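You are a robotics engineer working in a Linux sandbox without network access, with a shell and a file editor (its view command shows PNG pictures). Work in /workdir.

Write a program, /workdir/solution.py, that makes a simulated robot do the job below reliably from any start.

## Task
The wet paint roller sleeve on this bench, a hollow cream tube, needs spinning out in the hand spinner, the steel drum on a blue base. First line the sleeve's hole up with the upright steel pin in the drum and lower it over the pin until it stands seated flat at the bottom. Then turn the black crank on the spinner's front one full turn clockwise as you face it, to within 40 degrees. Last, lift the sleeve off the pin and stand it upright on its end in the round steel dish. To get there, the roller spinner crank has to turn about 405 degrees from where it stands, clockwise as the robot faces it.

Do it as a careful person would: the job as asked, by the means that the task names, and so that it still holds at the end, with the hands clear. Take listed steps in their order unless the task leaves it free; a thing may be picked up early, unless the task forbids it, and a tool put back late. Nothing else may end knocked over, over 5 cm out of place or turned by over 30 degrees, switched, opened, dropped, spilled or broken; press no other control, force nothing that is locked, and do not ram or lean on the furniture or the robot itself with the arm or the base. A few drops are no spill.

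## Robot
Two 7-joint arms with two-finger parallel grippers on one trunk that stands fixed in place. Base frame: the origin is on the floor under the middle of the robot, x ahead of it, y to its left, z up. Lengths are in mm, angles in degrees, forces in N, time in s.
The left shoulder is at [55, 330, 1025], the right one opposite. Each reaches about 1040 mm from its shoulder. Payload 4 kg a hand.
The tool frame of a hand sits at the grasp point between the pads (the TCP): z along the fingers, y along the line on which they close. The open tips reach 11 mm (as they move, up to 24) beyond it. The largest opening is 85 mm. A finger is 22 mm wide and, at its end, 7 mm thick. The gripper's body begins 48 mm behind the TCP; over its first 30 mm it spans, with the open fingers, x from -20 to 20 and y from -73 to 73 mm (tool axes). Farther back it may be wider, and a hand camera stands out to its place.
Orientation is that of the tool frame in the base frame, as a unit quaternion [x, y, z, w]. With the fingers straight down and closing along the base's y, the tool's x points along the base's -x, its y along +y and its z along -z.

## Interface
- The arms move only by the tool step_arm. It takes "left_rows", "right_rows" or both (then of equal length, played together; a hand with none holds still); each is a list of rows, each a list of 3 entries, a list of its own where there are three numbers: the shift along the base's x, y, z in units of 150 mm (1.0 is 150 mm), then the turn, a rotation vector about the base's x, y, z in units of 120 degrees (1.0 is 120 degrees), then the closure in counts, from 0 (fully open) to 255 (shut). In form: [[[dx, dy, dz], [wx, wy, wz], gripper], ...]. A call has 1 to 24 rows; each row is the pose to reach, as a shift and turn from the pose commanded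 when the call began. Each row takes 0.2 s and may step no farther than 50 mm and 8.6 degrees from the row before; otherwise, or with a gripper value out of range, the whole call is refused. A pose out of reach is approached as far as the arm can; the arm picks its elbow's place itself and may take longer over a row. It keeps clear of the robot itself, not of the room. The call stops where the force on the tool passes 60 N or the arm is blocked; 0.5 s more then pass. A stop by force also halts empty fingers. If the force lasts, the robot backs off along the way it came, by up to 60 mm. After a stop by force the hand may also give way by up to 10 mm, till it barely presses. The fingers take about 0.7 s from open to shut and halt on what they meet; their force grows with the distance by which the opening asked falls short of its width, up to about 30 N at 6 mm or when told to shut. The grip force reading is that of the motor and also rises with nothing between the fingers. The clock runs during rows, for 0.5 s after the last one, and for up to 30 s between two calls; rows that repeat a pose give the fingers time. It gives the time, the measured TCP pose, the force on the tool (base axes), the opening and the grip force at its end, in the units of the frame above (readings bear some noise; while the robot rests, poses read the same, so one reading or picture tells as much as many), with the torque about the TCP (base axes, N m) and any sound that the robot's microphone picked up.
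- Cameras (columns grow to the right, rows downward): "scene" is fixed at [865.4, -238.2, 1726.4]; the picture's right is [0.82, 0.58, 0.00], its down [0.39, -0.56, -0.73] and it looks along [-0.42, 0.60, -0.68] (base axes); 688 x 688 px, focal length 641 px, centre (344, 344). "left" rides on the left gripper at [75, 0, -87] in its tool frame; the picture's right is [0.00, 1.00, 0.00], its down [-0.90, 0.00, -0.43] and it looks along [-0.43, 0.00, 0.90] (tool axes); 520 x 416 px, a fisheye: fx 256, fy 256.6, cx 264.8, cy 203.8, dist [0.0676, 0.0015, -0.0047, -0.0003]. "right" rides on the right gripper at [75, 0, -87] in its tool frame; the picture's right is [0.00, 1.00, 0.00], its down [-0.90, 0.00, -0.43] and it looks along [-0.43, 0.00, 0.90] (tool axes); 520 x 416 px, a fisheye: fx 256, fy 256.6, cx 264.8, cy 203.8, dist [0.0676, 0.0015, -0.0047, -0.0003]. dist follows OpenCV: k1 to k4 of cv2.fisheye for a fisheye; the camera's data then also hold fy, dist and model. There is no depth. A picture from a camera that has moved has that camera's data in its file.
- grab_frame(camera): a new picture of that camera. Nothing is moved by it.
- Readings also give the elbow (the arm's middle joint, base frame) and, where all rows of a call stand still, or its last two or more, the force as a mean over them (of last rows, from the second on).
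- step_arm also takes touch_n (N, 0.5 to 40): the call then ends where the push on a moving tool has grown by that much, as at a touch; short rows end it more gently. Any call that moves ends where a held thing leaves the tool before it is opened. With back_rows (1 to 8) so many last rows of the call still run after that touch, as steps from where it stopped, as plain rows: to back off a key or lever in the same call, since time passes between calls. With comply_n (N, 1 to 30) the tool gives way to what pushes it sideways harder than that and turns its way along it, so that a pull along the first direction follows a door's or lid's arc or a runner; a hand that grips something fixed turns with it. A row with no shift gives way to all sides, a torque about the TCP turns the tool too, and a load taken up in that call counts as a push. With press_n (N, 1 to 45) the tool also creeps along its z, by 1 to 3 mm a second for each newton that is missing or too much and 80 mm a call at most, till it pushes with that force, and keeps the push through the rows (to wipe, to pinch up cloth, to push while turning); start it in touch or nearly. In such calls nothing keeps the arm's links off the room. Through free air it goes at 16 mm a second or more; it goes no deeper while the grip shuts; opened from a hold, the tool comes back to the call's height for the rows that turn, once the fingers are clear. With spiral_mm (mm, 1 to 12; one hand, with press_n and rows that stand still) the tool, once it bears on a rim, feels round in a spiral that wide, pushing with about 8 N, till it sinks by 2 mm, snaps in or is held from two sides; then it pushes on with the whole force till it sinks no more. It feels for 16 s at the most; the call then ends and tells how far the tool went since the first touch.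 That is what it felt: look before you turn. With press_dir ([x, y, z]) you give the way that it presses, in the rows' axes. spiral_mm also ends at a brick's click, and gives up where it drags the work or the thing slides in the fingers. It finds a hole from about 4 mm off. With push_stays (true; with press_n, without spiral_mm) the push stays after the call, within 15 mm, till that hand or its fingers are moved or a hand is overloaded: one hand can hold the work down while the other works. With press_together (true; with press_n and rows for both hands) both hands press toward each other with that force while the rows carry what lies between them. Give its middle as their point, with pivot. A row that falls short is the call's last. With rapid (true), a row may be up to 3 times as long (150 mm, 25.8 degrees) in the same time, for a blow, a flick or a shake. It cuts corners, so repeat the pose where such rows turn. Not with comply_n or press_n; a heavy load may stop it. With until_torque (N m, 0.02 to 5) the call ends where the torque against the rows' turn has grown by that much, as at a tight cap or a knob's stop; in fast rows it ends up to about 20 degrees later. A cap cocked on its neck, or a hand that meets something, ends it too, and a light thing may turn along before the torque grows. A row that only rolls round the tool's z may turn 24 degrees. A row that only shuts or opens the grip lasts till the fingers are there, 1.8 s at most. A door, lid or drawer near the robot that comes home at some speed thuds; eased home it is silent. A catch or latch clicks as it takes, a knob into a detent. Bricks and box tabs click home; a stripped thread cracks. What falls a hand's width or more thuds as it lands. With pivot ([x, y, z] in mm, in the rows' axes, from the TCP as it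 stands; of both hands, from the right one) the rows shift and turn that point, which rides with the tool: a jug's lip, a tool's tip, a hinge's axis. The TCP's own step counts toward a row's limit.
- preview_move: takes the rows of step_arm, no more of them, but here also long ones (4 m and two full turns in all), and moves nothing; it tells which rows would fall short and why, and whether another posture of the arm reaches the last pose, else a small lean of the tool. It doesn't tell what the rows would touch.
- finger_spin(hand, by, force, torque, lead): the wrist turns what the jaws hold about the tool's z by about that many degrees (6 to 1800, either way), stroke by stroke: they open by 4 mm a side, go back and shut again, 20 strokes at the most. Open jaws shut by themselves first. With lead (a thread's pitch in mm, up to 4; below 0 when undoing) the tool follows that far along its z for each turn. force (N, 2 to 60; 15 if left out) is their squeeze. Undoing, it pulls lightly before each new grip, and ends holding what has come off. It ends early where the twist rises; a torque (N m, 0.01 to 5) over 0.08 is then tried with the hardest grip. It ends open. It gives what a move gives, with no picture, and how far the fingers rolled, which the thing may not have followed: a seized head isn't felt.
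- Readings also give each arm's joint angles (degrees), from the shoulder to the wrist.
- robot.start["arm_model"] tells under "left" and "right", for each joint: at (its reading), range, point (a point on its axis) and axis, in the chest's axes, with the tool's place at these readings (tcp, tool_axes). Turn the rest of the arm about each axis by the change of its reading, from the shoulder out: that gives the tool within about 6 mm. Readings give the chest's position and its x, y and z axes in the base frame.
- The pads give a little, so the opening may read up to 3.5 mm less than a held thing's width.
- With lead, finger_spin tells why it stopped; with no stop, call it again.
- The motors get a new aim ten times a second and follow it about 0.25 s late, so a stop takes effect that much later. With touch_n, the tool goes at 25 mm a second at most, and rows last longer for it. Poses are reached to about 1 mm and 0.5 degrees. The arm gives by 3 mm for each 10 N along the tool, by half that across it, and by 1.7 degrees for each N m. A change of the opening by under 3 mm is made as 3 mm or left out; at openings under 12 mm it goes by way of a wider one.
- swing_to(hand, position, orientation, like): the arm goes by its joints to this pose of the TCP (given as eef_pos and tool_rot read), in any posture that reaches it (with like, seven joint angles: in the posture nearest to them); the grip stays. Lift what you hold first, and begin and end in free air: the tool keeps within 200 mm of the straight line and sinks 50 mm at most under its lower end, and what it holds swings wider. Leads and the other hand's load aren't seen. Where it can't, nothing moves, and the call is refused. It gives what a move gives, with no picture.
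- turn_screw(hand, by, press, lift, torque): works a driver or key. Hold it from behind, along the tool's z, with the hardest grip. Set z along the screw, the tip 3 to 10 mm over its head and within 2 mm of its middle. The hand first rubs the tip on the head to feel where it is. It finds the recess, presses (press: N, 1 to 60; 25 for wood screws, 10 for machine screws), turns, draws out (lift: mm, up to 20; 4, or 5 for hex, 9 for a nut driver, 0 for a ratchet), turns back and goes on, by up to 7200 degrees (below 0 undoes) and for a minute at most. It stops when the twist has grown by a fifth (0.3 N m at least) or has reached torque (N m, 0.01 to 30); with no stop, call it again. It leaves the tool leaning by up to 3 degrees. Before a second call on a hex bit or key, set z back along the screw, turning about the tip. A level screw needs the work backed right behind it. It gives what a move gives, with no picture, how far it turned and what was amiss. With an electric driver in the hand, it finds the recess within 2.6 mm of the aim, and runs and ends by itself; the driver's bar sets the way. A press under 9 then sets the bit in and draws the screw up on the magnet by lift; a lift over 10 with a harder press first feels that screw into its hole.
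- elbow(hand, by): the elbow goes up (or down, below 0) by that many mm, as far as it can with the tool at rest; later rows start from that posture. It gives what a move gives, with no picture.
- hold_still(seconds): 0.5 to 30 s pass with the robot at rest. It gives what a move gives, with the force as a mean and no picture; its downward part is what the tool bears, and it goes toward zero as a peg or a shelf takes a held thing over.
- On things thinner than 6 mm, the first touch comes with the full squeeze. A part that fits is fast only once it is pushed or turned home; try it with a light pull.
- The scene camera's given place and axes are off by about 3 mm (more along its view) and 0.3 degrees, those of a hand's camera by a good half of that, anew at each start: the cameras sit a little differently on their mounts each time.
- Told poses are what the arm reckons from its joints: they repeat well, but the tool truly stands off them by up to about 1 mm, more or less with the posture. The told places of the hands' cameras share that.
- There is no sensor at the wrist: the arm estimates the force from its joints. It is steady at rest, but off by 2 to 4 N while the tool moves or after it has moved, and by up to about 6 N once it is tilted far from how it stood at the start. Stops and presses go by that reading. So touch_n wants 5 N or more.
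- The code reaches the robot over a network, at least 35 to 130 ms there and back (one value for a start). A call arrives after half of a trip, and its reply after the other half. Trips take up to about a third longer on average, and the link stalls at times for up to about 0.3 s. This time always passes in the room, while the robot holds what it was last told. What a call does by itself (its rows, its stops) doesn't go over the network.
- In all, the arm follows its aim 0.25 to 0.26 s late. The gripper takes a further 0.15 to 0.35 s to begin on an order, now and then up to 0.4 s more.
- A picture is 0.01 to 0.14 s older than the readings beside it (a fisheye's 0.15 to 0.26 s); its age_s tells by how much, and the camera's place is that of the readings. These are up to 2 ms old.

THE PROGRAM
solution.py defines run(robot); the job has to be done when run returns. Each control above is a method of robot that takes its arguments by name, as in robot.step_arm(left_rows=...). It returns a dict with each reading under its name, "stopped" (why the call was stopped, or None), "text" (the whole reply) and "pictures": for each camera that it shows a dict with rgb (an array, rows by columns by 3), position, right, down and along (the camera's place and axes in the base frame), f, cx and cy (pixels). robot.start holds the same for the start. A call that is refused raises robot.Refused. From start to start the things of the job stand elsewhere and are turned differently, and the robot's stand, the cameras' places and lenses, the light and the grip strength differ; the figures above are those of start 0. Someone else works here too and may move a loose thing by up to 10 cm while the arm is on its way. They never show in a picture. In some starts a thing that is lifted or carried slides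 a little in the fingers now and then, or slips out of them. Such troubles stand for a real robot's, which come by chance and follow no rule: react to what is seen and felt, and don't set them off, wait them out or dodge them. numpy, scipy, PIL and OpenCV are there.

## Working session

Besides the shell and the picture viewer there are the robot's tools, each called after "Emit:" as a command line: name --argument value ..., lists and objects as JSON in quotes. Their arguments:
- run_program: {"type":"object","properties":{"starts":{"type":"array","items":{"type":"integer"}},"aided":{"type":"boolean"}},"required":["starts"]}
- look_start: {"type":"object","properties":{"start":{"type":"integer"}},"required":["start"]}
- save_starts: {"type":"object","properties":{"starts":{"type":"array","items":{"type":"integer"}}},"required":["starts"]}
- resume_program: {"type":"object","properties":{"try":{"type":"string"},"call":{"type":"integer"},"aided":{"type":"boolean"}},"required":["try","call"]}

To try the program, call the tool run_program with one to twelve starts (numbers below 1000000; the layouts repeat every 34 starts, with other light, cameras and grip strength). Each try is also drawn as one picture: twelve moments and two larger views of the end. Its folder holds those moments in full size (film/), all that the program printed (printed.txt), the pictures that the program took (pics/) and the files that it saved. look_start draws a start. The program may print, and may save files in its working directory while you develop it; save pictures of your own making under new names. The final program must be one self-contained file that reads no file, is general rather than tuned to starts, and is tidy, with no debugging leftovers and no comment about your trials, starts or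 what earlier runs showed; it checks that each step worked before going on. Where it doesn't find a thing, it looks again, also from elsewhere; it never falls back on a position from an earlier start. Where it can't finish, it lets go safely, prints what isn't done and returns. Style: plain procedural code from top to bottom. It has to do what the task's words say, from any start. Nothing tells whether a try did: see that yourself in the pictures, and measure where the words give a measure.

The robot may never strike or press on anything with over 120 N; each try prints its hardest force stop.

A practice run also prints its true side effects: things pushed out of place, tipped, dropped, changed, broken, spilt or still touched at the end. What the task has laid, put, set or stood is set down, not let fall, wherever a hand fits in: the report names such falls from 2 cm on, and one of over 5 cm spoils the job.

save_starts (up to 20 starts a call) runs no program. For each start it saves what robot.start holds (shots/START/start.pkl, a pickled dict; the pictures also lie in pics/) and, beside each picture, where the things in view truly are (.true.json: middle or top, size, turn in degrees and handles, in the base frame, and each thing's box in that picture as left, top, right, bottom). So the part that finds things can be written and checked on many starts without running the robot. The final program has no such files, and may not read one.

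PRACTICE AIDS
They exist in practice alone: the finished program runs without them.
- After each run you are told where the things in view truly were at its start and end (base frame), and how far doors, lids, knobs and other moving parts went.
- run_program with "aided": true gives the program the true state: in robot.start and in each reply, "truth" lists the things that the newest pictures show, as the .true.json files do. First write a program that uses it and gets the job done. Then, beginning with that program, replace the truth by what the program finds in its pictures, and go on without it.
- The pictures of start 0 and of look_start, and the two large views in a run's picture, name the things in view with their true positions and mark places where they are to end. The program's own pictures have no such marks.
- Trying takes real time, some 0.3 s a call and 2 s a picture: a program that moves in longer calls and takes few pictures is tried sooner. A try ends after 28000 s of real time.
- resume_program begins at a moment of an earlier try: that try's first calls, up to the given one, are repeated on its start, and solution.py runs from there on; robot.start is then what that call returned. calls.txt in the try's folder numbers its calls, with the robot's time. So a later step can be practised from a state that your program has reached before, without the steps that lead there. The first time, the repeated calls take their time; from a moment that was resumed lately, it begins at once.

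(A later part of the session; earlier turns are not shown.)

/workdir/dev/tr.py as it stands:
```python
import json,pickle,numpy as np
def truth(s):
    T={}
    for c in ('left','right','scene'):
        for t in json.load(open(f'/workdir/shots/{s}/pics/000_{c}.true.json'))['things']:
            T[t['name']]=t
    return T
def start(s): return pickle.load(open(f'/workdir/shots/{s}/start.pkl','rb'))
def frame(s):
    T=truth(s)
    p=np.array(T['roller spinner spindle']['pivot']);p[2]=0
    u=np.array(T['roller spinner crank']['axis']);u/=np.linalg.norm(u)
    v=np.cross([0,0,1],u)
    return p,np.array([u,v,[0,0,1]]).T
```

View /workdir/dev/v.jpg

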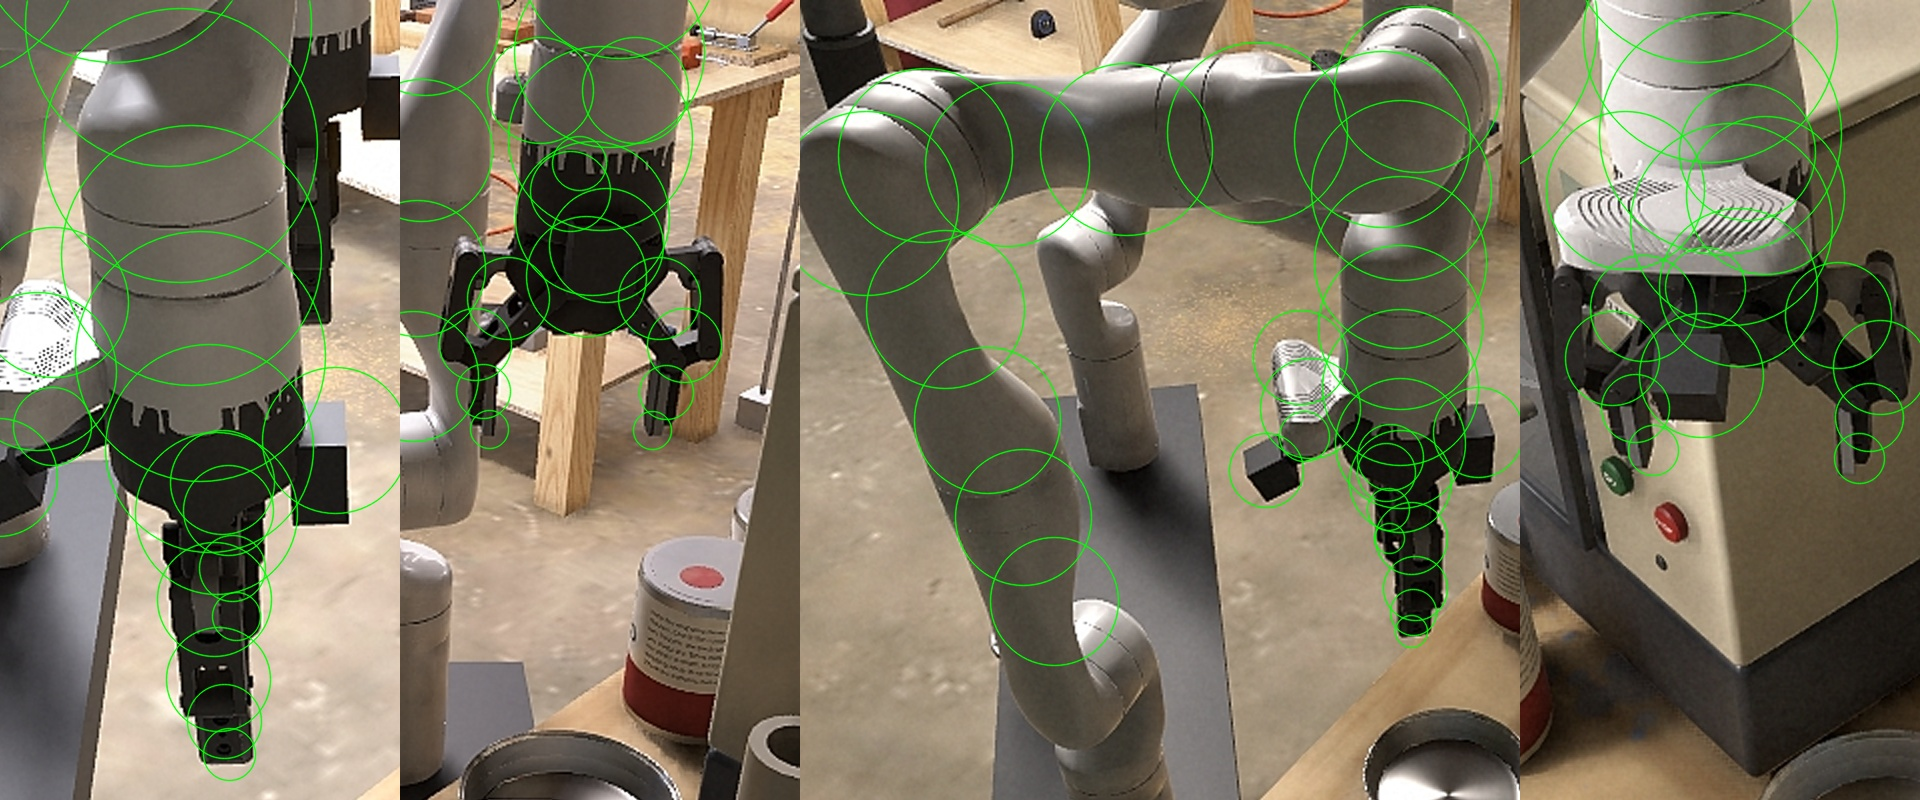

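```bash
cd /workdir/dev && cat > p1_motion.py <<'E'
import numpy as np
import cv2
from scipy.spatial.transform import Rotation

BENCH_Z = 880.0
SLEEVE_R, HOLE_R, SLEEVE_LEN = 29.0, 19.0, 180.0
DRUM_R, DRUM_Z = 95.0, 1110.0
PIN_Z, SEAT_Z = 1122.0, 1002.0
CRANK_Z, CRANK_R = 975.0, 60.0
DISH_R, DISH_H = 74.0, 42.0
UP = np.array([0.0, 0.0, 1.0])
FURNITURE = np.array([
    [-280, -190, 600, 420, 2000, 880],      # bench
    [-150, -130, 880, 150, 130, 890],       # spinner's plate
    [-110, -110, 880, 110, 110, 972],       # spinner's housing
    [-112, 327, 880, 232, 870, 1295],       # paint shaker
    [-140, 345, 1050, -110, 430, 1190],     # its dial and buttons
    [-170, 465, 1050, -110, 495, 1210],     # its door handle
    [5, 540, 1290, 115, 650, 1400],         # its clamp screw
    [-265, 425, 880, -155, 665, 1005],      # paint cans
    [148, -157, 1558, 420, 2000, 2000],     # shelf
    [410, -2000, 0, 600, 2000, 2500],       # wall
    [350, 230, 1060, 420, 350, 1180],       # socket
    [-200, -1000, 0, 420, -290, 930],       # sink
], float)


def unit(v):
    return v / np.linalg.norm(v, axis=-1, keepdims=True)


def wrap(deg):
    return (deg + 180.0) % 360.0 - 180.0


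def heading(deg):
    return np.array([np.cos(np.radians(deg)), np.sin(np.radians(deg)), 0.0])


def azimuth(v):
    return np.degrees(np.arctan2(v[1], v[0]))


def bench_axes(yaw):
    return np.array([heading(yaw), heading(yaw + 90), UP]).T


def to_base(job, p):
    return np.asarray(p, float) @ bench_axes(job['yaw']).T + job['origin']


def to_bench(job, p):
    return (np.asarray(p, float) - job['origin']) @ bench_axes(job['yaw'])


def make_pose(p, turn, tilt):
    return np.array([p[0], p[1], p[2], turn, tilt], float)


def raised(pose, z):
    return make_pose([pose[0], pose[1], z], pose[3], pose[4])


def tool_axes(pose):
    out, s, c = heading(pose[3]), np.sin(np.radians(pose[4])), np.cos(np.radians(pose[4]))
    return np.array([c * out + s * UP, heading(pose[3] - 90), s * out - c * UP]).T


def tool_frame(job, hand):
    now = job['now']
    return np.array(now[hand + '_eef_pos']), Rotation.from_quat(now[hand + '_tool_rot']).as_matrix()


def pose_now(job, hand):
    p, axes = tool_frame(job, hand)
    turn = azimuth(axes[:, 1]) + 90
    return make_pose(p, turn, np.degrees(np.arctan2(axes[:, 2] @ heading(turn), -axes[2, 2])))


def forward(job, hand, q):
    model = job['arms'][hand]
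    rot, shift = np.eye(3), job['chest'].copy()
    points, axes = np.zeros((7, 3)), np.zeros((7, 3))
    for i in range(7):
        axis, point = model['axis'][i], model['point'][i]
        points[i], axes[i] = rot @ point + shift, rot @ axis
        rot = rot @ cv2.Rodrigues(axis * np.radians(q[i] - model['at'][i]))[0]
        shift = points[i] - rot @ point
    return points, axes, rot @ model['tcp'] + shift, rot @ model['tool_axes'].T


def reach(job, hand, q, pose):
    limits = job['arms'][hand]['range']
    want = tool_axes(pose)
    for _ in range(6):
        points, axes, tcp, rot = forward(job, hand, q)
        error = np.r_[pose[:3] - tcp, 300 * cv2.Rodrigues(want @ rot.T)[0].ravel()]
        if np.abs(error).max() < 1.5:
            return q, (points, axes, tcp, rot)
        jac = np.vstack([np.cross(axes, tcp - points).T, 300 * axes.T])
        free = np.clip(np.minimum(q - limits[:, 0], limits[:, 1] - q) / 10, 0.02, 1)
        step = jac.T @ np.linalg.solve(jac @ jac.T + 25 * np.eye(6), error)
        free[step * (q - limits.mean(1)) < 0] = 1
        step = free * (jac.T @ np.linalg.solve(jac * free @ jac.T + 25 * np.eye(6), error))
        q = np.clip(q + np.degrees(step) / max(1, np.abs(step).max() / 0.3), limits[:, 0] - 0.6, limits[:, 1] + 0.6)
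    return None, None


def arm_balls(arm, opening):
    points, axes, tcp, rot = arm
    half = opening / 2
    tip = 21 - 10 * (opening / 85) ** 2
    balls = [(0, 0, z, 46) for z in (-150, -190, -230, -270)]
    balls += [(0, 0, -110, 40), (0, 0, -80, 32), (81, 0, -97, 22), (56, 0, -118, 15), (-48, 0, -106, 28)]
    for s in (-1, 1):
        balls += [(55, 25 * s, -158, 28), (0, s * (half + 2), tip - 8, 12), (0, s * (half + 6), tip - 28, 14),
                  (0, s * (half + 13), tip - 53, 20), (0, s * (46 + half / 4), -74, 20)]
    balls = np.array(balls, float)
    balls[:, :3] = balls[:, :3] @ rot.T + tcp
    shoulder, elbow, wrist = points[1], points[3], points[5]
    links = np.vstack([wrist + 28 * axes[5], wrist - 28 * axes[5], np.linspace(wrist, elbow, 7)[1:-1],
                       elbow + 30 * axes[3], elbow - 30 * axes[3], np.linspace(elbow, shoulder, 8)[1:]])
    return np.vstack([balls, np.c_[links, [44] * 2 + [46] * 5 + [52] * 9]])


def box_gap(balls, boxes):
    p = balls[:, None, :3]
    d = np.maximum(boxes[:, :3] - p, p - boxes[:, 3:])
    return (np.linalg.norm(np.maximum(d, 0), axis=2) + np.minimum(d.max(2), 0) - balls[:, 3:]).min()


def post_gap(balls, centre, radius, top):
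    side = np.linalg.norm(balls[:, :2] - centre[:2], axis=1) - radius
    over = balls[:, 2] - top
    return (np.hypot(np.maximum(side, 0), np.maximum(over, 0)) + np.minimum(np.maximum(side, over), 0) - balls[:, 3]).min()


def clearance(job, hand, arm, opening, other, near):
    balls = arm_balls(arm, opening)
    local = np.c_[to_bench(job, balls[:, :3]), balls[:, 3]]
    local[-14:, 3] += 15
    gaps = [box_gap(local, FURNITURE), post_gap(local, np.zeros(2), DRUM_R + 2, DRUM_Z),
            post_gap(balls[:-14], arm[0][1], 70, arm[0][1][2] + 50),
            post_gap(balls, np.array([60.0, 0.0]), 40, 3000),
            (np.linalg.norm(balls[:, None, :3] - other[:, :3], axis=2) - balls[:, 3:] - other[:, 3]).min() - 20]
    if 'crank' not in near:
        gaps.append(box_gap(local, np.array([[-210, -72, 903, -110, 72, 1047.0]])))
    if job['held'] is None and 'sleeve' not in near and job['sleeve'] is not None:
        gaps.append(post_gap(balls, job['sleeve'], SLEEVE_R, job['sleeve'][2]))
    if job['held'] is not None and 'sleeve' not in near and hand == job['hand']:
        load = np.c_[to_bench(job, np.linspace(*job['held'], 7)[1:-1] @ arm[3].T + arm[2]), [SLEEVE_R + 3] * 5]
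        gaps += [box_gap(load, FURNITURE) + 10, post_gap(load, np.zeros(2), DRUM_R + 12, PIN_Z) + 15]
    return min(gaps)


def between(a, b, step_mm, step_deg):
    turn = np.hypot(b[3] - a[3], b[4] - a[4])
    n = int(np.ceil(max(np.linalg.norm(b[:3] - a[:3]) / step_mm, turn / step_deg, 1)))
    return np.linspace(a, b, n + 1)[1:]


def rehearse(job, hand, legs, bound=np.inf):
    idle = 'left' if hand == 'right' else 'right'
    other = arm_balls(forward(job, idle, job['now'][idle + '_joint angles']), 85)
    limits = job['arms'][hand]['range']
    q, last = np.array(job['now'][hand + '_joint angles']), pose_now(job, hand)
    cost, least = 0.0, np.inf
    for pose, opening, near in legs:
        worst = 0.0
        for step in between(last, pose, 35, 12):
            q_next, arm = reach(job, hand, q, step)
            if q_next is None:
                return np.inf, -np.inf, q
            gap = clearance(job, hand, arm, opening, other, near)
            slack = min((q_next - limits[:, 0] - [0, 0, 0, 12, 0, 0, 0]).min(), (limits[:, 1] - q_next).min())
            cost += np.abs(q_next - q).max() / 100 + max(0, 15 - slack) ** 2 / 600
            worst = max(worst, max(0, 35 - gap) ** 2 / 150 + max(0, 8 - gap) * 3)
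            q, least = q_next, min(least, gap)
            if cost + worst > bound:
                return np.inf, least, q
        cost, last = cost + worst, pose
    return cost, least, q


def best_route(job, hand, options):
    here = pose_now(job, hand)
    rng = np.random.default_rng(0)
    routes = []
    for extra, legs in options:
        turn = wrap(legs[0][0][3] - here[3])
        for way in [turn] + ([turn - 360 * np.sign(turn)] if abs(turn) > 60 else []):
            shift = np.array([0, 0, 0, here[3] + way - legs[0][0][3], 0])
            routes.append((extra, [(pose + shift, opening, near) for pose, opening, near in legs]))
    best = (np.inf, -np.inf, None, None)
    for trial in range(len(routes) + 300):
        if trial >= len(routes) and (best[1] > 20 or (best[1] > 6 and trial > len(routes) + 80)):
            break
        extra, legs = routes[trial % len(routes)]
        if trial >= len(routes):
            via = here + (legs[0][0] - here) * rng.uniform(0, 1, 3)[[0, 0, 0, 1, 2]] + rng.normal(0, [70, 70, 30, 15, 8])
            via[2] = max(via[2], rng.uniform(via[2], max(here[2], legs[0][0][2]) + 40))
            legs = [(via,) + legs[0][1:]] + legs
        cost, least, q = rehearse(job, hand, legs, best[0] - extra)
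        if cost + extra < best[0]:
            best = (cost + extra, least, [leg[0] for leg in legs], q)
    return best


def play(job, hand, poses, grip=None, origin=None, **options):
    if grip is not None:
        job['grip'][hand] = grip
    p, axes = tool_frame(job, hand) if origin is None else (origin[:3], tool_axes(origin))
    rows = [[((pose[:3] - p) / 150).tolist(),
             (Rotation.from_matrix(tool_axes(pose) @ axes.T).as_rotvec(degrees=True) / 120).tolist(),
             int(job['grip'][hand])] for pose in poses]
    reply = job['robot'].step_arm(**{hand + '_rows': rows}, **options)
    job['now'].update(reply)
    return reply['stopped']


def move(job, hand, targets, step_mm=40.0, step_deg=8.0, **options):
    poses, last = [], pose_now(job, hand)
    last[3] = targets[0][3] + wrap(last[3] - targets[0][3]) if options.pop('short', True) else last[3]
    for target in targets:
        poses += list(between(last, target, step_mm, step_deg))
        last = target
    for part in np.array_split(np.array(poses), int(np.ceil(len(poses) / 24))):
        stopped = play(job, hand, part, **options)
        if stopped:
            return stopped
    return None


def new_job(robot):
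    start = robot.start
    return {'robot': robot, 'now': dict(start), 'chest': np.array(start['chest position']),
            'arms': {h: {k: np.array(v, float) for k, v in start['arm_model'][h].items()} for h in ('left', 'right')},
            'grip': {'left': 0, 'right': 0}, 'held': None, 'sleeve': None}
E
cat > p9_aided.py <<'E'

import pickle, time
LOG = []
def tr(job, name):
    for t in job['now'].get('truth', []):
        job.setdefault('T', {})[t['name']] = t
    return job['T'][name]

def snap(job, tag, cams=None):
    for c in cams or [job['hand']]:
        r = job['robot'].grab_frame(camera=c)
        job['now'].update(r)
        LOG.append((tag, c, r['pictures'][c], {k: v for k, v in job['now'].items() if k not in ('pictures', 'text', 'arm_model')}))
        tr(job, 'wet roller sleeve')
    pickle.dump(LOG, open('log.pkl', 'wb'))

def say(job, tag):
    n, h = job['now'], job['hand']
    print(tag, 't', n['t'], n['stopped'], to_bench(job, n[h + '_eef_pos']).round(1), 'F', n[h + '_wrist_force'], 'w', n[h + '_gripper_width'], n[h + '_gripper_force'], np.round(n[h + '_joint angles']))

def go(job, hand, options, keep):
    t = time.process_time()
    cost, least, poses, q = best_route(job, hand, options)
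    way = poses[:len(poses) - keep]
    qp = rehearse(job, hand, [(p, 85, ()) for p in way])[2]
    print('plan', round(cost, 1), round(least), len(poses), 'az', round(wrap(poses[-1][3] - job['yaw'])), poses[-1][4], 'cpu', round(time.process_time() - t, 1), 'pred', qp.round())
    move(job, hand, way, short=False)
    return poses[-1]

def run(robot):
    np.set_printoptions(suppress=True)
    job = new_job(robot)
    job['origin'] = np.array(tr(job, 'roller spinner spindle')['pivot']) * [1, 1, 0]
    job['yaw'] = yaw = azimuth(tr(job, 'roller spinner crank')['axis'])
    hand = job['hand'] = 'left' if job['origin'][1] > 0 else 'right'
    idle = 'left' if hand == 'right' else 'right'
    side = 1 if idle == 'left' else -1
    here = pose_now(job, idle)
    if here[1] * side < 250:
        move(job, idle, [make_pose([330, here[1] + 60 * side, 1212], 180, 0), make_pose([290, 200 * side, 1212], 180, 0)])
        print(job['now']['text'], list(job['now'].keys()), list(job['now']['pictures']))
    TILT = 41
    AZ = range(-60, 121, 15)
    pin = job['origin']
    pose = go(job, hand, [(0, [(make_pose(pin + 1200 * UP, yaw + a, TILT), 85, ())]) for a in AZ], 0)
    say(job, 'pinlook'); snap(job, 'pinlook', [hand, 'scene'])
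    for k in range(3):
        top = job['sleeve'] = np.array(tr(job, 'wet roller sleeve')['centre']) + 90 * UP
        pose = go(job, hand, [(0, [(make_pose(top + 60 * UP, yaw + a, TILT), 85, ()), (make_pose(top - 22 * UP, yaw + a, TILT), 85, ('sleeve',)), (make_pose(top + 240 * UP, yaw + a, TILT), 58, ('sleeve',))]) for a in AZ], 2)
        say(job, 'hover'); snap(job, 'hover', [hand, 'scene'])
        if np.linalg.norm(np.array(tr(job, 'wet roller sleeve')['centre']) + 90 * UP - top) < 3: break
        print('MOVED')
    move(job, hand, [raised(pose, 1038)], 20); say(job, 'down'); snap(job, 'down')
    play(job, hand, [raised(pose, 1038)], 255); say(job, 'shut'); snap(job, 'shut', [hand, 'scene'])
    job['held'] = np.array([22 * UP, -158 * UP]) @ tool_axes(pose)
    move(job, hand, [raised(pose, 1300)], 30); say(job, 'lift'); snap(job, 'lift')
    pose = go(job, hand, [(0, [(make_pose(pin + 1295 * UP, yaw + a, TILT), 58, ()), (make_pose(pin + 1160 * UP, yaw + a, TILT), 85, ('sleeve',))]) for a in AZ], 1)
    say(job, 'overpin'); snap(job, 'overpin', [hand, 'scene']); print(tr(job, 'wet roller sleeve'))
    move(job, hand, [raised(pose, 1150)], 10, touch_n=8); say(job, 'seat'); snap(job, 'seat', [hand, 'scene'])
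    play(job, hand, [pose_now(job, hand)], 0); say(job, 'open')
    job['held'] = None; job['sleeve'] = pin + 1182 * UP
    move(job, hand, [raised(pose, 1240)], 30); snap(job, 'seated')
    handle = lambda a, dz=0: to_base(job, [-180, -60 * np.cos(np.radians(a)), 975 - 60 * np.sin(np.radians(a)) + 5 + dz])
    pose = go(job, hand, [(0, [(make_pose(handle(-45, 80), yaw, t), 85, ())] + [(make_pose(handle(a), yaw, t), 22, ('crank',)) for a in range(-45, 316, 45)]) for t in (41,)], 9)
    say(job, 'crankhover'); snap(job, 'crankhover', [hand, 'scene'])
    P = lambda a, dz=0: make_pose(handle(a, dz), pose[3], pose[4])
    move(job, hand, [P(-45)], 20); snap(job, 'crankdown')
    play(job, hand, [P(-45)], 255); say(job, 'crankshut')
    a = -45
    while a < 350:
        b = min(a + 45, 352)
        st = play(job, hand, [P(x) for x in np.linspace(a, b, 6)[1:]], origin=P(a)); a = b
        snap(job, 'crank%d' % a); say(job, 'crank %d true %s' % (a, tr(job, 'roller spinner crank')['now']))
        if st: break
    play(job, hand, [pose_now(job, hand)], 0)
    move(job, hand, [raised(P(a), 1100)], 20); snap(job, 'cranked', [hand, 'scene']); print(tr(job, 'roller spinner crank')['now'], tr(job, 'wet roller sleeve'))
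    top = job['sleeve'] = np.array(tr(job, 'wet roller sleeve')['centre']) + 90 * UP
    pose = go(job, hand, [(0, [(make_pose(top + 60 * UP, yaw + a, TILT), 85, ()), (make_pose(top - 22 * UP, yaw + a, TILT), 85, ('sleeve',)), (make_pose(top + 120 * UP, yaw + a, TILT), 58, ('sleeve',))]) for a in AZ], 2)
    say(job, 'hover2'); snap(job, 'hover2')
    move(job, hand, [raised(pose, 1160)], 20)
    play(job, hand, [raised(pose, 1160)], 255); say(job, 'shut2')
    job['held'] = np.array([22 * UP, -158 * UP]) @ tool_axes(pose)
    move(job, hand, [raised(pose, 1300)], 20); say(job, 'lift2'); snap(job, 'lift2', [hand, 'scene'])
    for k in range(3):
        dish = np.array(tr(job, 'steel parts dish')['centre']) * [1, 1, 0]
        pose = go(job, hand, [(0, [(make_pose(dish + (1120 if k else 1300) * UP, yaw + a, TILT), 58, ()), (make_pose(dish + 1120 * UP, yaw + a, TILT), 58, ()), (make_pose(dish + 1040 * UP, yaw + a, TILT), 85, ('sleeve',))]) for a in range(-120, 151, 15)], 1)
        say(job, 'overdish'); snap(job, 'overdish', [hand, 'scene'])
        if np.linalg.norm(np.array(tr(job, 'steel parts dish')['centre']) * [1, 1, 0] - dish) < 3: break
        print('MOVED')
    move(job, hand, [raised(pose, 1025)], 10, touch_n=7); say(job, 'set'); snap(job, 'set')
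    play(job, hand, [pose_now(job, hand)], 0)
    move(job, hand, [raised(pose, 1140)], 20); snap(job, 'end', [hand, 'scene']); print(tr(job, 'wet roller sleeve'))
E
cat p1_motion.py p9_aided.py > ../solution.py
```

```text
(no output)
```

Emit:
run_program --starts '[18]' --aided true

```text
start 18: the program crashed; ended at 8 s after 4 calls; force stops 0; side effects: none; picture: runs/003_start18/film.png
truly, at the start (base frame, mm): wet roller sleeve middle [737.0, 31.0, 970.0], turned 55.0 degrees; roller spinner spindle floor top [678.0, -260.0, 1002.0], turned -90.0 degrees; roller spinner crank middle [526.0, -284.0, 999.0], turned to -45.0 degrees (shut 0.0, open 360.0); steel parts dish middle [527.0, -5.0, 901.0], turned 143.0 degrees; paint shaker timer dial middle [553.0, 125.0, 1160.0], turned to 0.0 degrees (shut 0.0, open 240.0); paint shaker stop button middle [563.0, 100.0, 1070.0], slid to -0.0 (shut 0.0, open 4.0); paint shaker start button middle [563.0, 150.0, 1070.0], slid to -0.0 (shut 0.0, open 4.0); barn red paint can middle [468.0, 220.0, 941.0], turned -90.0 degrees; paint shaker door middle [561.0, 332.0, 1131.0], turned to 0.0 degrees (shut 0.0, open 110.0); roller spinner spindle middle [678.0, -260.0, 1039.0], turned to -180.0 degrees (shut 0.0, open 360.0); paint shaker handle middle [738.0, 297.0, 1341.0], turned to 0.0 degrees (shut 0.0, open 1440.0); paint shaker clamp plate middle [738.0, 335.0, 1177.0], slid to 0.0 (shut 0.0, open 50.0); sky blue paint can middle [468.0, 350.0, 941.0], turned -90.0 degrees; paint shaker cradle middle [738.0, 335.0, 1084.0], slid to -0.0 (shut -12.0, open 12.0)
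truly, at the end (base frame, mm): wet roller sleeve middle [737.0, 31.0, 970.0], turned 55.0 degrees; roller spinner spindle floor top [678.0, -260.0, 1002.0], turned -90.0 degrees; roller spinner crank middle [526.0, -284.0, 999.0], turned to -45.0 degrees (shut 0.0, open 360.0); steel parts dish middle [527.0, -5.0, 901.0], turned 143.0 degrees; roller spinner spindle middle [678.0, -260.0, 1039.0], turned to -180.0 degrees (shut 0.0, open 360.0); paint shaker timer dial middle [553.0, 125.0, 1160.0], turned to 0.0 degrees (shut 0.0, open 240.0); paint shaker door middle [561.0, 332.0, 1131.0], turned to 0.0 degrees (shut 0.0, open 110.0); paint shaker start button middle [563.0, 150.0, 1070.0], slid to -0.0 (shut 0.0, open 4.0); paint shaker stop button middle [563.0, 100.0, 1070.0], slid to -0.0 (shut 0.0, open 4.0); barn red paint can middle [468.0, 220.0, 941.0], turned -90.0 degrees; sky blue paint can middle [468.0, 350.0, 941.0], turned -90.0 degrees
truly, parts that move: roller spinner crank turns from 0 (shut) to 360 (open) degrees: -45 at the start, -45 to -45 on the way, -45 at the end; paint shaker timer dial turns from 0 (shut) to 240 (open) degrees: 0 at the start, 0 to 0 on the way, 0 at the end; paint shaker stop button slides from 0 (shut) to 4 (open) mm: -0 at the start, -0 to -0 on the way, -0 at the end; paint shaker start button slides from 0 (shut) to 4 (open) mm: -0 at the start, -0 to -0 on the way, -0 at the end; paint shaker door turns from 0 (shut) to 110 (open) degrees: 0 at the start, 0 to 0 on the way, 0 at the end; roller spinner spindle turns from 0 (shut) to 360 (open) degrees: -180 at the start, -180 to -180 on the way, -180 at the end; paint shaker handle turns from 0 (shut) to 1440 (open) degrees: 0 at the start, 0 to 0 on the way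, 0 at the end; paint shaker clamp plate slides from 0 (shut) to 50 (open) mm: 0 at the start, 0 to 0 on the way, 0 at the end
: [0.0, 1.0, -0.003, 0.002]
left_wrist_force: [-1.0, 0.0, -1.0]
left_torque: [-0.02, -0.15, -0.03]
left_gripper_width: 85.0
left_gripper_force: 0.0
left_joint angles: [31.4, -5.9, 2.2, 81.5, 0.0, 104.0, 150.8]
left_elbow: [26.0, 357.0, 1443.0]
right_eef_pos: [335.5, -315.2, 1212.9]
right_tool_rot: [-0.001, 1.0, 0.0, 0.0]
right_wrist_force: [0.6, 0.1, 0.3]
right_torque: [-0.04, 0.14, 0.07]
right_gripper_width: 85.0
right_gripper_force: 0.1
right_joint angles: [91.8, -18.5, 60.6, 81.0, 16.8, 107.6, 152.8]
right_elbow: [73.1, -458.0, 1425.8]
left joints allow a turn about the tool's z of: [20.0, -330.0]
chest position: [0.1, -0.2, 1024.9]
chest axes: [[1.0, 0.0, -0.0001], [0.0, 1.0, 0.0], [0.0001, 0.0, 1.0]] ['stopped', 'text', 't', 'left_eef_pos', 'left_tool_rot', 'left_wrist_force', 'left_torque', 'left_gripper_width', 'left_gripper_force', 'left_joint angles', 'left_elbow', 'right_eef_pos', 'right_tool_rot', 'right_wrist_force', 'right_torque', 'right_gripper_width', 'right_gripper_force', 'right_joint angles', 'right_elbow', 'chest position', 'chest axes', 'truth', 'pictures', 'arm_model', "left joints allow a turn about the tool's z of"] []
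plan 2.7 76 1 az 15 41.0 cpu 0.2 pred [156. -16. 147.  76.   2.  50.  10.]
pinlook t 7.4 None [   0.9   -0.8 1200. ] F [-0.3, -2.0, 1.5] w 85.0 0.2 [151. -17. 140.  76.   7.  50.   6.]
Traceback (most recent call last):
  File "solution.py", line 287, in run
    pose = go(job, hand, [(0, [(make_pose(top + 60 * UP, yaw + a, TILT), 85, ()), (make_pose(top - 22 * UP, yaw + a, TILT), 85, ('sleeve',)), (make_pose(top + 240 * UP, yaw + a, TILT), 58, ('sleeve',))]) for a in AZ], 2)
  File "solution.py", line 261, in go
    cost, least, poses, q = best_route(job, hand, options)
                            ~~~~~~~~~~^^^^^^^^^^^^^^^^^^^^
  File "solution.py", line 201, in best_route
    via[2] = max(via[2], rng.uniform(via[2], max(here[2], legs[0][0][2]) + 40))
                         ~~~~~~~~~~~^^^^^^^^^^^^^^^^^^^^^^^^^^^^^^^^^^^^^^^^^^
  File "numpy/random/_generator.pyx", line 1098, in numpy.random._generator.Generator.uniform
  File "numpy/random/_common.pyx", line 635, in numpy.random._common.cont
  File "numpy/random/_common.pyx", line 433, in numpy.random._common.check_constraint
ValueError: high - low < 0
```

```bash
cd /workdir/dev && python3 - <<'E'
s=open('p1_motion.py').read()
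s=s.replace("            via[2] = max(via[2], rng.uniform(via[2], max(here[2], legs[0][0][2]) + 40))\n","            via[2] += rng.uniform() * (max(here[2], legs[0][0][2]) + 40 - via[2])\n")
open('p1_motion.py','w').write(s)
s=open('p9_aided.py').read()
s=s.replace("        print(job['now']['text'], list(job['now'].keys()), list(job['now']['pictures']))\n","")
open('p9_aided.py','w').write(s)
E
cat p1_motion.py p9_aided.py > ../solution.py
```

```text
(no output)
```

Emit:
run_program --starts '[18]' --aided true

```text
start 18: the program crashed; ended at 8 s after 4 calls; force stops 0; side effects: none; picture: runs/004_start18/film.png
truly, at the start (base frame, mm): wet roller sleeve middle [737.0, 31.0, 970.0], turned 55.0 degrees; roller spinner spindle floor top [678.0, -260.0, 1002.0], turned -90.0 degrees; roller spinner crank middle [526.0, -284.0, 999.0], turned to -45.0 degrees (shut 0.0, open 360.0); steel parts dish middle [527.0, -5.0, 901.0], turned 143.0 degrees; paint shaker timer dial middle [553.0, 125.0, 1160.0], turned to 0.0 degrees (shut 0.0, open 240.0); paint shaker stop button middle [563.0, 100.0, 1070.0], slid to -0.0 (shut 0.0, open 4.0); paint shaker start button middle [563.0, 150.0, 1070.0], slid to -0.0 (shut 0.0, open 4.0); barn red paint can middle [468.0, 220.0, 941.0], turned -90.0 degrees; paint shaker door middle [561.0, 332.0, 1131.0], turned to 0.0 degrees (shut 0.0, open 110.0); roller spinner spindle middle [678.0, -260.0, 1039.0], turned to -180.0 degrees (shut 0.0, open 360.0); paint shaker handle middle [738.0, 297.0, 1341.0], turned to 0.0 degrees (shut 0.0, open 1440.0); paint shaker clamp plate middle [738.0, 335.0, 1177.0], slid to 0.0 (shut 0.0, open 50.0); sky blue paint can middle [468.0, 350.0, 941.0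], turned -90.0 degrees; paint shaker cradle middle [738.0, 335.0, 1084.0], slid to -0.0 (shut -12.0, open 12.0)
truly, at the end (base frame, mm): wet roller sleeve middle [737.0, 31.0, 970.0], turned 55.0 degrees; roller spinner spindle floor top [678.0, -260.0, 1002.0], turned -90.0 degrees; roller spinner crank middle [526.0, -284.0, 999.0], turned to -45.0 degrees (shut 0.0, open 360.0); steel parts dish middle [527.0, -5.0, 901.0], turned 143.0 degrees; roller spinner spindle middle [678.0, -260.0, 1039.0], turned to -180.0 degrees (shut 0.0, open 360.0); paint shaker timer dial middle [553.0, 125.0, 1160.0], turned to 0.0 degrees (shut 0.0, open 240.0); paint shaker door middle [561.0, 332.0, 1131.0], turned to 0.0 degrees (shut 0.0, open 110.0); paint shaker start button middle [563.0, 150.0, 1070.0], slid to -0.0 (shut 0.0, open 4.0); paint shaker stop button middle [563.0, 100.0, 1070.0], slid to -0.0 (shut 0.0, open 4.0); barn red paint can middle [468.0, 220.0, 941.0], turned -90.0 degrees; sky blue paint can middle [468.0, 350.0, 941.0], turned -90.0 degrees
truly, parts that move: roller spinner crank turns from 0 (shut) to 360 (open) degrees: -45 at the start, -45 to -45 on the way, -45 at the end; paint shaker timer dial turns from 0 (shut) to 240 (open) degrees: 0 at the start, 0 to 0 on the way, 0 at the end; paint shaker stop button slides from 0 (shut) to 4 (open) mm: -0 at the start, -0 to -0 on the way, -0 at the end; paint shaker start button slides from 0 (shut) to 4 (open) mm: -0 at the start, -0 to -0 on the way, -0 at the end; paint shaker door turns from 0 (shut) to 110 (open) degrees: 0 at the start, 0 to 0 on the way, 0 at the end; roller spinner spindle turns from 0 (shut) to 360 (open) degrees: -180 at the start, -180 to -180 on the way,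 -180 at the end; paint shaker handle turns from 0 (shut) to 1440 (open) degrees: 0 at the start, 0 to 0 on the way, 0 at the end; paint shaker clamp plate slides from 0 (shut) to 50 (open) mm: 0 at the start, 0 to 0 on the way, 0 at the end
plan 2.7 76 1 az 15 41.0 cpu 0.2 pred [156. -16. 147.  76.   2.  50.  10.]
pinlook t 7.4 None [   0.4    0.3 1199.6] F [-1.0, -1.7, 1.1] w 85.0 0.2 [152. -17. 141.  76.   6.  50.   7.]
Traceback (most recent call last):
  File "solution.py", line 286, in run
    pose = go(job, hand, [(0, [(make_pose(top + 60 * UP, yaw + a, TILT), 85, ()), (make_pose(top - 22 * UP, yaw + a, TILT), 85, ('sleeve',)), (make_pose(top + 240 * UP, yaw + a, TILT), 58, ('sleeve',))]) for a in AZ], 2)
  File "solution.py", line 262, in go
    way = poses[:len(poses) - keep]
                 ~~~^^^^^^^
TypeError: object of type 'NoneType' has no len()
```

```bash
cd /workdir/dev && python3 - <<'E'
s=open('p9_aided.py').read()
s=s.replace("(make_pose(top + 240 * UP, yaw + a, TILT), 58, ('sleeve',))","(make_pose(top + 60 * UP, yaw + a, TILT), 58, ('sleeve',))")
s=s.replace("move(job, hand, [raised(pose, 1300)], 30); say(job, 'lift')","move(job, hand, [raised(pose, 1100)], 30); say(job, 'lift')")
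open('p9_aided.py','w').write(s)
E
cat p1_motion.py p9_aided.py > ../solution.py
cat > fake.py <<'E'
import sys,copy,io,contextlib;sys.path.insert(0,'/workdir')
from tr import *
import solution as S
from scipy.spatial.transform import Rotation as Rot
class Fake:
    class Refused(Exception): pass
    def __init__(s,n):
        s.start=start(n);s.T=truth(n);s.start['truth']=list(s.T.values());s.job=S.new_job(s);s.now=s.job['now'];s.held=None
    def step_arm(s,left_rows=None,right_rows=None,**k):
        h='left' if left_rows else 'right';rows=left_rows or right_rows
        assert len(rows)<=24
        p,R=S.tool_frame(s.job,h);lp,lR=p,R
        for d,w,g in rows:
            P=p+150*np.array(d);Q=Rot.from_rotvec(np.array(w)*120,degrees=True).as_matrix()@R
            assert np.linalg.norm(P-lp)<=50 and np.degrees(Rot.from_matrix(Q@lR.T).magnitude())<=8.6
            lp,lR=P,Q
            s.now[h+'_eef_pos']=P;s.now[h+'_tool_rot']=Rot.from_matrix(Q).as_quat()
            q,_=S.reach(s.job,h,np.array(s.now[h+'_joint angles']),S.pose_now(s.job,h))
            if q is None: print('UNREACH')
            else: s.now[h+'_joint angles']=q
            sl=s.T['wet roller sleeve']
            if g==0: s.held=None
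            elif s.held is None and np.linalg.norm(P-sl['centre'])<90: s.held=sl['centre']-P
            if s.held is not None: sl['centre']=P+s.held
        s.now['stopped']=None
        return dict(s.now)
    def grab_frame(s,camera): return dict(s.now)
if __name__=='__main__':
  S.snap=lambda *a:0;S.say=lambda *a:0
  for n in (map(int,sys.argv[1:]) if sys.argv[1:] else range(34)):
    o=io.StringIO()
    with contextlib.redirect_stdout(o):
        try: S.run(Fake(n))
        except Exception as e: print('plan FAIL',repr(e))
    print(n,' | '.join(' '.join(np.array(l.split()+['']*9)[[1,2,3,5,8]]) for l in o.getvalue().splitlines() if l.startswith('plan')),o.getvalue().count('UNREACH'))
E
python3 fake.py
```

```text
0 9.5 10 2 15 0.4 | 265.3 -25 4 0 2.1 | 5.1 11 3 -60 0.3 | 4.4 18 11 0 1.0 | 2.5 23 3 0 0.1 | 1.2 32 3 30 0.2 0
1 1.5 76 1 -30 0.1 | 1.7 34 3 75 0.2 | 2.1 28 3 -45 0.2 | FAIL TypeError("object of 'NoneType' len()") 0
2 3.2 49 1 -60 0.1 | 1.6 35 3 60 0.2 | 2.2 25 3 0 0.2 | FAIL TypeError("object of 'NoneType' len()") 0
3 1.5 76 1 -30 0.1 | 1.5 36 3 60 0.2 | 1.9 28 3 -45 0.2 | FAIL TypeError("object of 'NoneType' len()") 0
4 4.3 76 1 0 0.2 | 0.6 34 3 15 0.1 | 2.9 26 3 45 0.2 | 6.5 19 11 0 1.3 | 2.0 25 3 15 0.1 | 0.9 33 3 15 0.1 0
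5 1.1 76 1 -60 0.1 | 1.4 29 3 0 0.1 | 1.3 28 3 -30 0.2 | FAIL TypeError("object of 'NoneType' len()") 0
6 0.5 76 1 -60 0.1 | 0.8 30 3 -15 0.1 | 2.2 27 3 -30 0.2 | FAIL TypeError("object of 'NoneType' len()") 0
7 0.5 76 1 -60 0.1 | 0.5 38 3 -30 0.1 | 1.8 25 3 -60 0.2 | FAIL TypeError("object of 'NoneType' len()") 0
8 2.6 50 1 -30 0.1 | 1.1 33 3 75 0.2 | 2.2 26 3 0 0.2 | 3.7 19 11 0 1.0 | 1.9 25 3 15 0.1 | 1.2 33 3 30 0.2 0
9 2.8 76 1 15 0.2 | 0.7 36 3 75 0.1 | 1.1 28 3 30 0.2 | 6.1 19 11 0 1.2 | 2.0 25 3 15 0.1 | 1.0 33 3 15 0.2 0
10 0.5 76 1 -60 0.1 | 1.2 34 3 15 0.2 | 1.8 28 3 -45 0.2 | FAIL TypeError("object of 'NoneType' len()") 0
11 2.8 76 1 15 0.2 | FAIL TypeError("object of 'NoneType' len()") 0
12 4.7 47 1 -30 0.2 | 6.6 12 4 -15 0.7 | 3.8 20 3 -60 0.5 | 1070.8 -41 11 0 2.5 | 3.1 20 4 0 0.5 | 1.4 32 3 30 0.3 0
13 1.5 76 1 -15 0.1 | 6.8 18 4 90 0.7 | 3.0 21 3 -30 0.2 | FAIL TypeError("object of 'NoneType' len()") 0
14 1.3 37 1 -60 0.1 | 2.4 31 3 90 0.2 | 6.5 21 3 -60 0.2 | FAIL TypeError("object of 'NoneType' len()") 0
15 0.6 76 1 30 0.1 | 13.5 10 3 -30 0.8 | 2.4 28 3 30 0.3 | FAIL TypeError("object of 'NoneType' len()") 0
16 1.3 76 1 0 0.1 | 5.2 20 3 90 0.2 | 1.9 26 3 0 0.2 | 3.8 18 11 0 1.0 | 1.6 25 3 15 0.1 | 1.0 33 3 15 0.2 0
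17 2.8 34 1 -30 0.1 | 4.4 21 3 60 0.2 | 2.6 26 3 0 0.2 | 24.6 6 11 0 2.7 | 2.4 23 3 0 0.1 | 1.0 33 3 15 0.2 0
18 2.7 76 1 15 0.2 | 228.0 -9 4 45 2.1 | 4.5 16 3 60 0.5 | 6.9 19 11 0 1.2 | 7.2 26 4 15 0.2 | 2.6 32 3 30 0.2 13
19 1.2 71 1 -60 0.1 | 1.9 32 3 60 0.2 | 1.5 28 3 -45 0.2 | FAIL TypeError("object of 'NoneType' len()") 0
20 3.0 76 1 0 0.1 | FAIL TypeError("object of 'NoneType' len()") 0
21 2.4 76 1 -60 0.2 | 32.2 4 4 45 2.2 | 1.8 28 3 15 0.3 | 8.0 18 11 0 0.8 | 2.9 25 3 15 0.1 | 2.2 33 3 30 0.2 1
22 1.3 76 1 -60 0.1 | 1.9 23 3 -30 0.1 | 1.7 27 3 -30 0.2 | FAIL TypeError("object of 'NoneType' len()") 0
23 4.6 54 1 15 0.2 | 0.8 36 3 45 0.2 | 1.7 28 3 -45 0.2 | FAIL TypeError("object of 'NoneType' len()") 0
24 3.3 76 1 0 0.2 | 4.5 32 3 90 0.2 | 3.2 28 3 30 0.2 | 6.2 19 11 0 1.3 | 4.5 26 3 15 0.1 | 1.3 32 3 15 0.2 0
25 2.2 71 2 60 0.1 | 0.7 35 3 30 0.1 | 1.7 26 3 30 0.2 | 6.1 19 11 0 1.0 | 2.1 25 3 15 0.1 | 0.9 32 3 30 0.1 0
26 3.3 76 1 30 0.2 | 0.6 36 3 75 0.1 | 2.1 26 3 0 0.2 | 4.0 18 11 0 1.1 | 1.6 26 3 15 0.1 | 1.0 33 3 15 0.3 0
27 0.4 76 1 30 0.1 | 0.5 37 3 90 0.1 | 2.2 26 3 0 0.2 | FAIL TypeError("object of 'NoneType' len()") 0
28 4.8 76 1 15 0.2 | 0.5 36 3 60 0.1 | 1.1 28 3 45 0.2 | 5.4 18 11 0 1.4 | 1.7 26 3 30 0.1 | 0.7 33 3 75 0.2 0
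29 1.4 32 1 -60 0.1 | 2.8 21 3 -15 0.2 | 1.5 28 3 -30 0.2 | FAIL TypeError("object of 'NoneType' len()") 0
30 1.2 76 1 -60 0.1 | 0.7 30 3 -30 0.1 | 3.1 21 3 -60 0.2 | FAIL TypeError("object of 'NoneType' len()") 0
31 2.9 76 1 -45 0.2 | 6.5 12 4 -30 0.6 | 1.0 29 3 -30 0.4 | 5.0 19 11 0 0.8 | 2.2 25 3 15 0.1 | 1.4 33 3 30 0.2 0
32 1.1 76 1 -60 0.1 | 0.6 35 3 -15 0.1 | 2.2 25 3 -60 0.2 | FAIL TypeError("object of 'NoneType' len()") 0
33 3.3 76 1 0 0.2 | 6.6 16 4 -30 0.7 | 2.2 24 3 -30 0.3 | 6.0 19 11 0 1.4 | 4.8 26 3 15 0.1 | 1.2 32 3 15 0.2 0
```

```bash
cd /workdir/dev && python3 - <<'E'
s=open('p9_aided.py').read()
s=s.replace("[(make_pose(handle(-45, 80), yaw, t), 85, ())] + [(make_pose(handle(a), yaw, t), 22, ('crank',)) for a in range(-45, 316, 45)]) for t in (41,)]","[(make_pose(handle(-45, 80), yaw + f, t), 85, ())] + [(make_pose(handle(a), yaw + f, t), 22, ('crank',)) for a in range(-45, 316, 45)]) for f, t in ((0, 41), (0, 30), (0, 20), (0, 12), (180, 0), (180, -15))]").replace("[-180, -60","[-188, -60")
open('p9_aided.py','w').write(s)
E
cat p1_motion.py p9_aided.py > ../solution.py; python3 fake.py 1 2 5 7 12 13 14 15 22 27
```

```text
1 1.5 76 1 -30 0.2 | 1.7 34 3 75 0.2 | 2.1 28 3 -45 0.2 | 6.5 15 11 0 1.1 | 1.5 25 3 15 0.1 | 1.7 27 3 30 0.3 0
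2 3.2 49 1 -60 0.1 | 1.6 35 3 60 0.2 | 2.2 25 3 0 0.2 | 5.1 16 11 0 1.0 | 1.4 26 3 15 0.1 | 0.8 32 3 45 0.2 0
5 1.1 76 1 -60 0.1 | 1.4 29 3 0 0.1 | 1.3 28 3 -30 0.2 | 6.3 16 11 0 1.1 | 1.4 26 3 15 0.1 | 0.9 33 3 60 0.3 0
7 0.5 76 1 -60 0.1 | 0.5 38 3 -30 0.1 | 1.8 25 3 -60 0.2 | 11.9 16 11 -180 1.2 | 2.5 25 4 -60 0.2 | 0.8 33 3 0 0.2 0
12 4.7 47 1 -30 0.2 | 6.6 12 4 -15 0.7 | 3.8 20 3 -60 0.5 | 438.7 -28 11 -180 2.6 | 16.2 6 4 -15 0.4 | 1.3 33 3 -15 0.2 1
13 1.5 76 1 -15 0.2 | 6.8 18 4 90 0.7 | 3.0 21 3 -30 0.2 | 4.4 16 11 0 1.0 | 1.4 26 3 15 0.1 | 0.7 33 3 60 0.3 0
14 1.3 37 1 -60 0.1 | 2.4 31 3 90 0.2 | 6.5 21 3 -60 0.2 | 7.2 16 11 -180 1.2 | 2.5 25 4 -60 0.2 | 1.0 32 3 0 0.2 0
15 0.6 76 1 30 0.1 | 13.5 10 3 -30 0.8 | 2.4 28 3 30 0.3 | 5.6 17 11 0 0.9 | 1.4 25 3 15 0.1 | 0.8 33 3 45 0.2 0
22 1.3 76 1 -60 0.1 | 1.9 23 3 -30 0.2 | 1.7 27 3 -30 0.2 | 12.8 16 11 -180 1.1 | 3.8 25 4 -60 0.2 | 0.8 33 3 0 0.2 0
27 0.4 76 1 30 0.1 | 0.5 37 3 90 0.1 | 2.2 26 3 0 0.2 | 4.7 16 11 0 1.0 | 1.3 25 3 15 0.1 | 0.9 32 3 45 0.2 0
```

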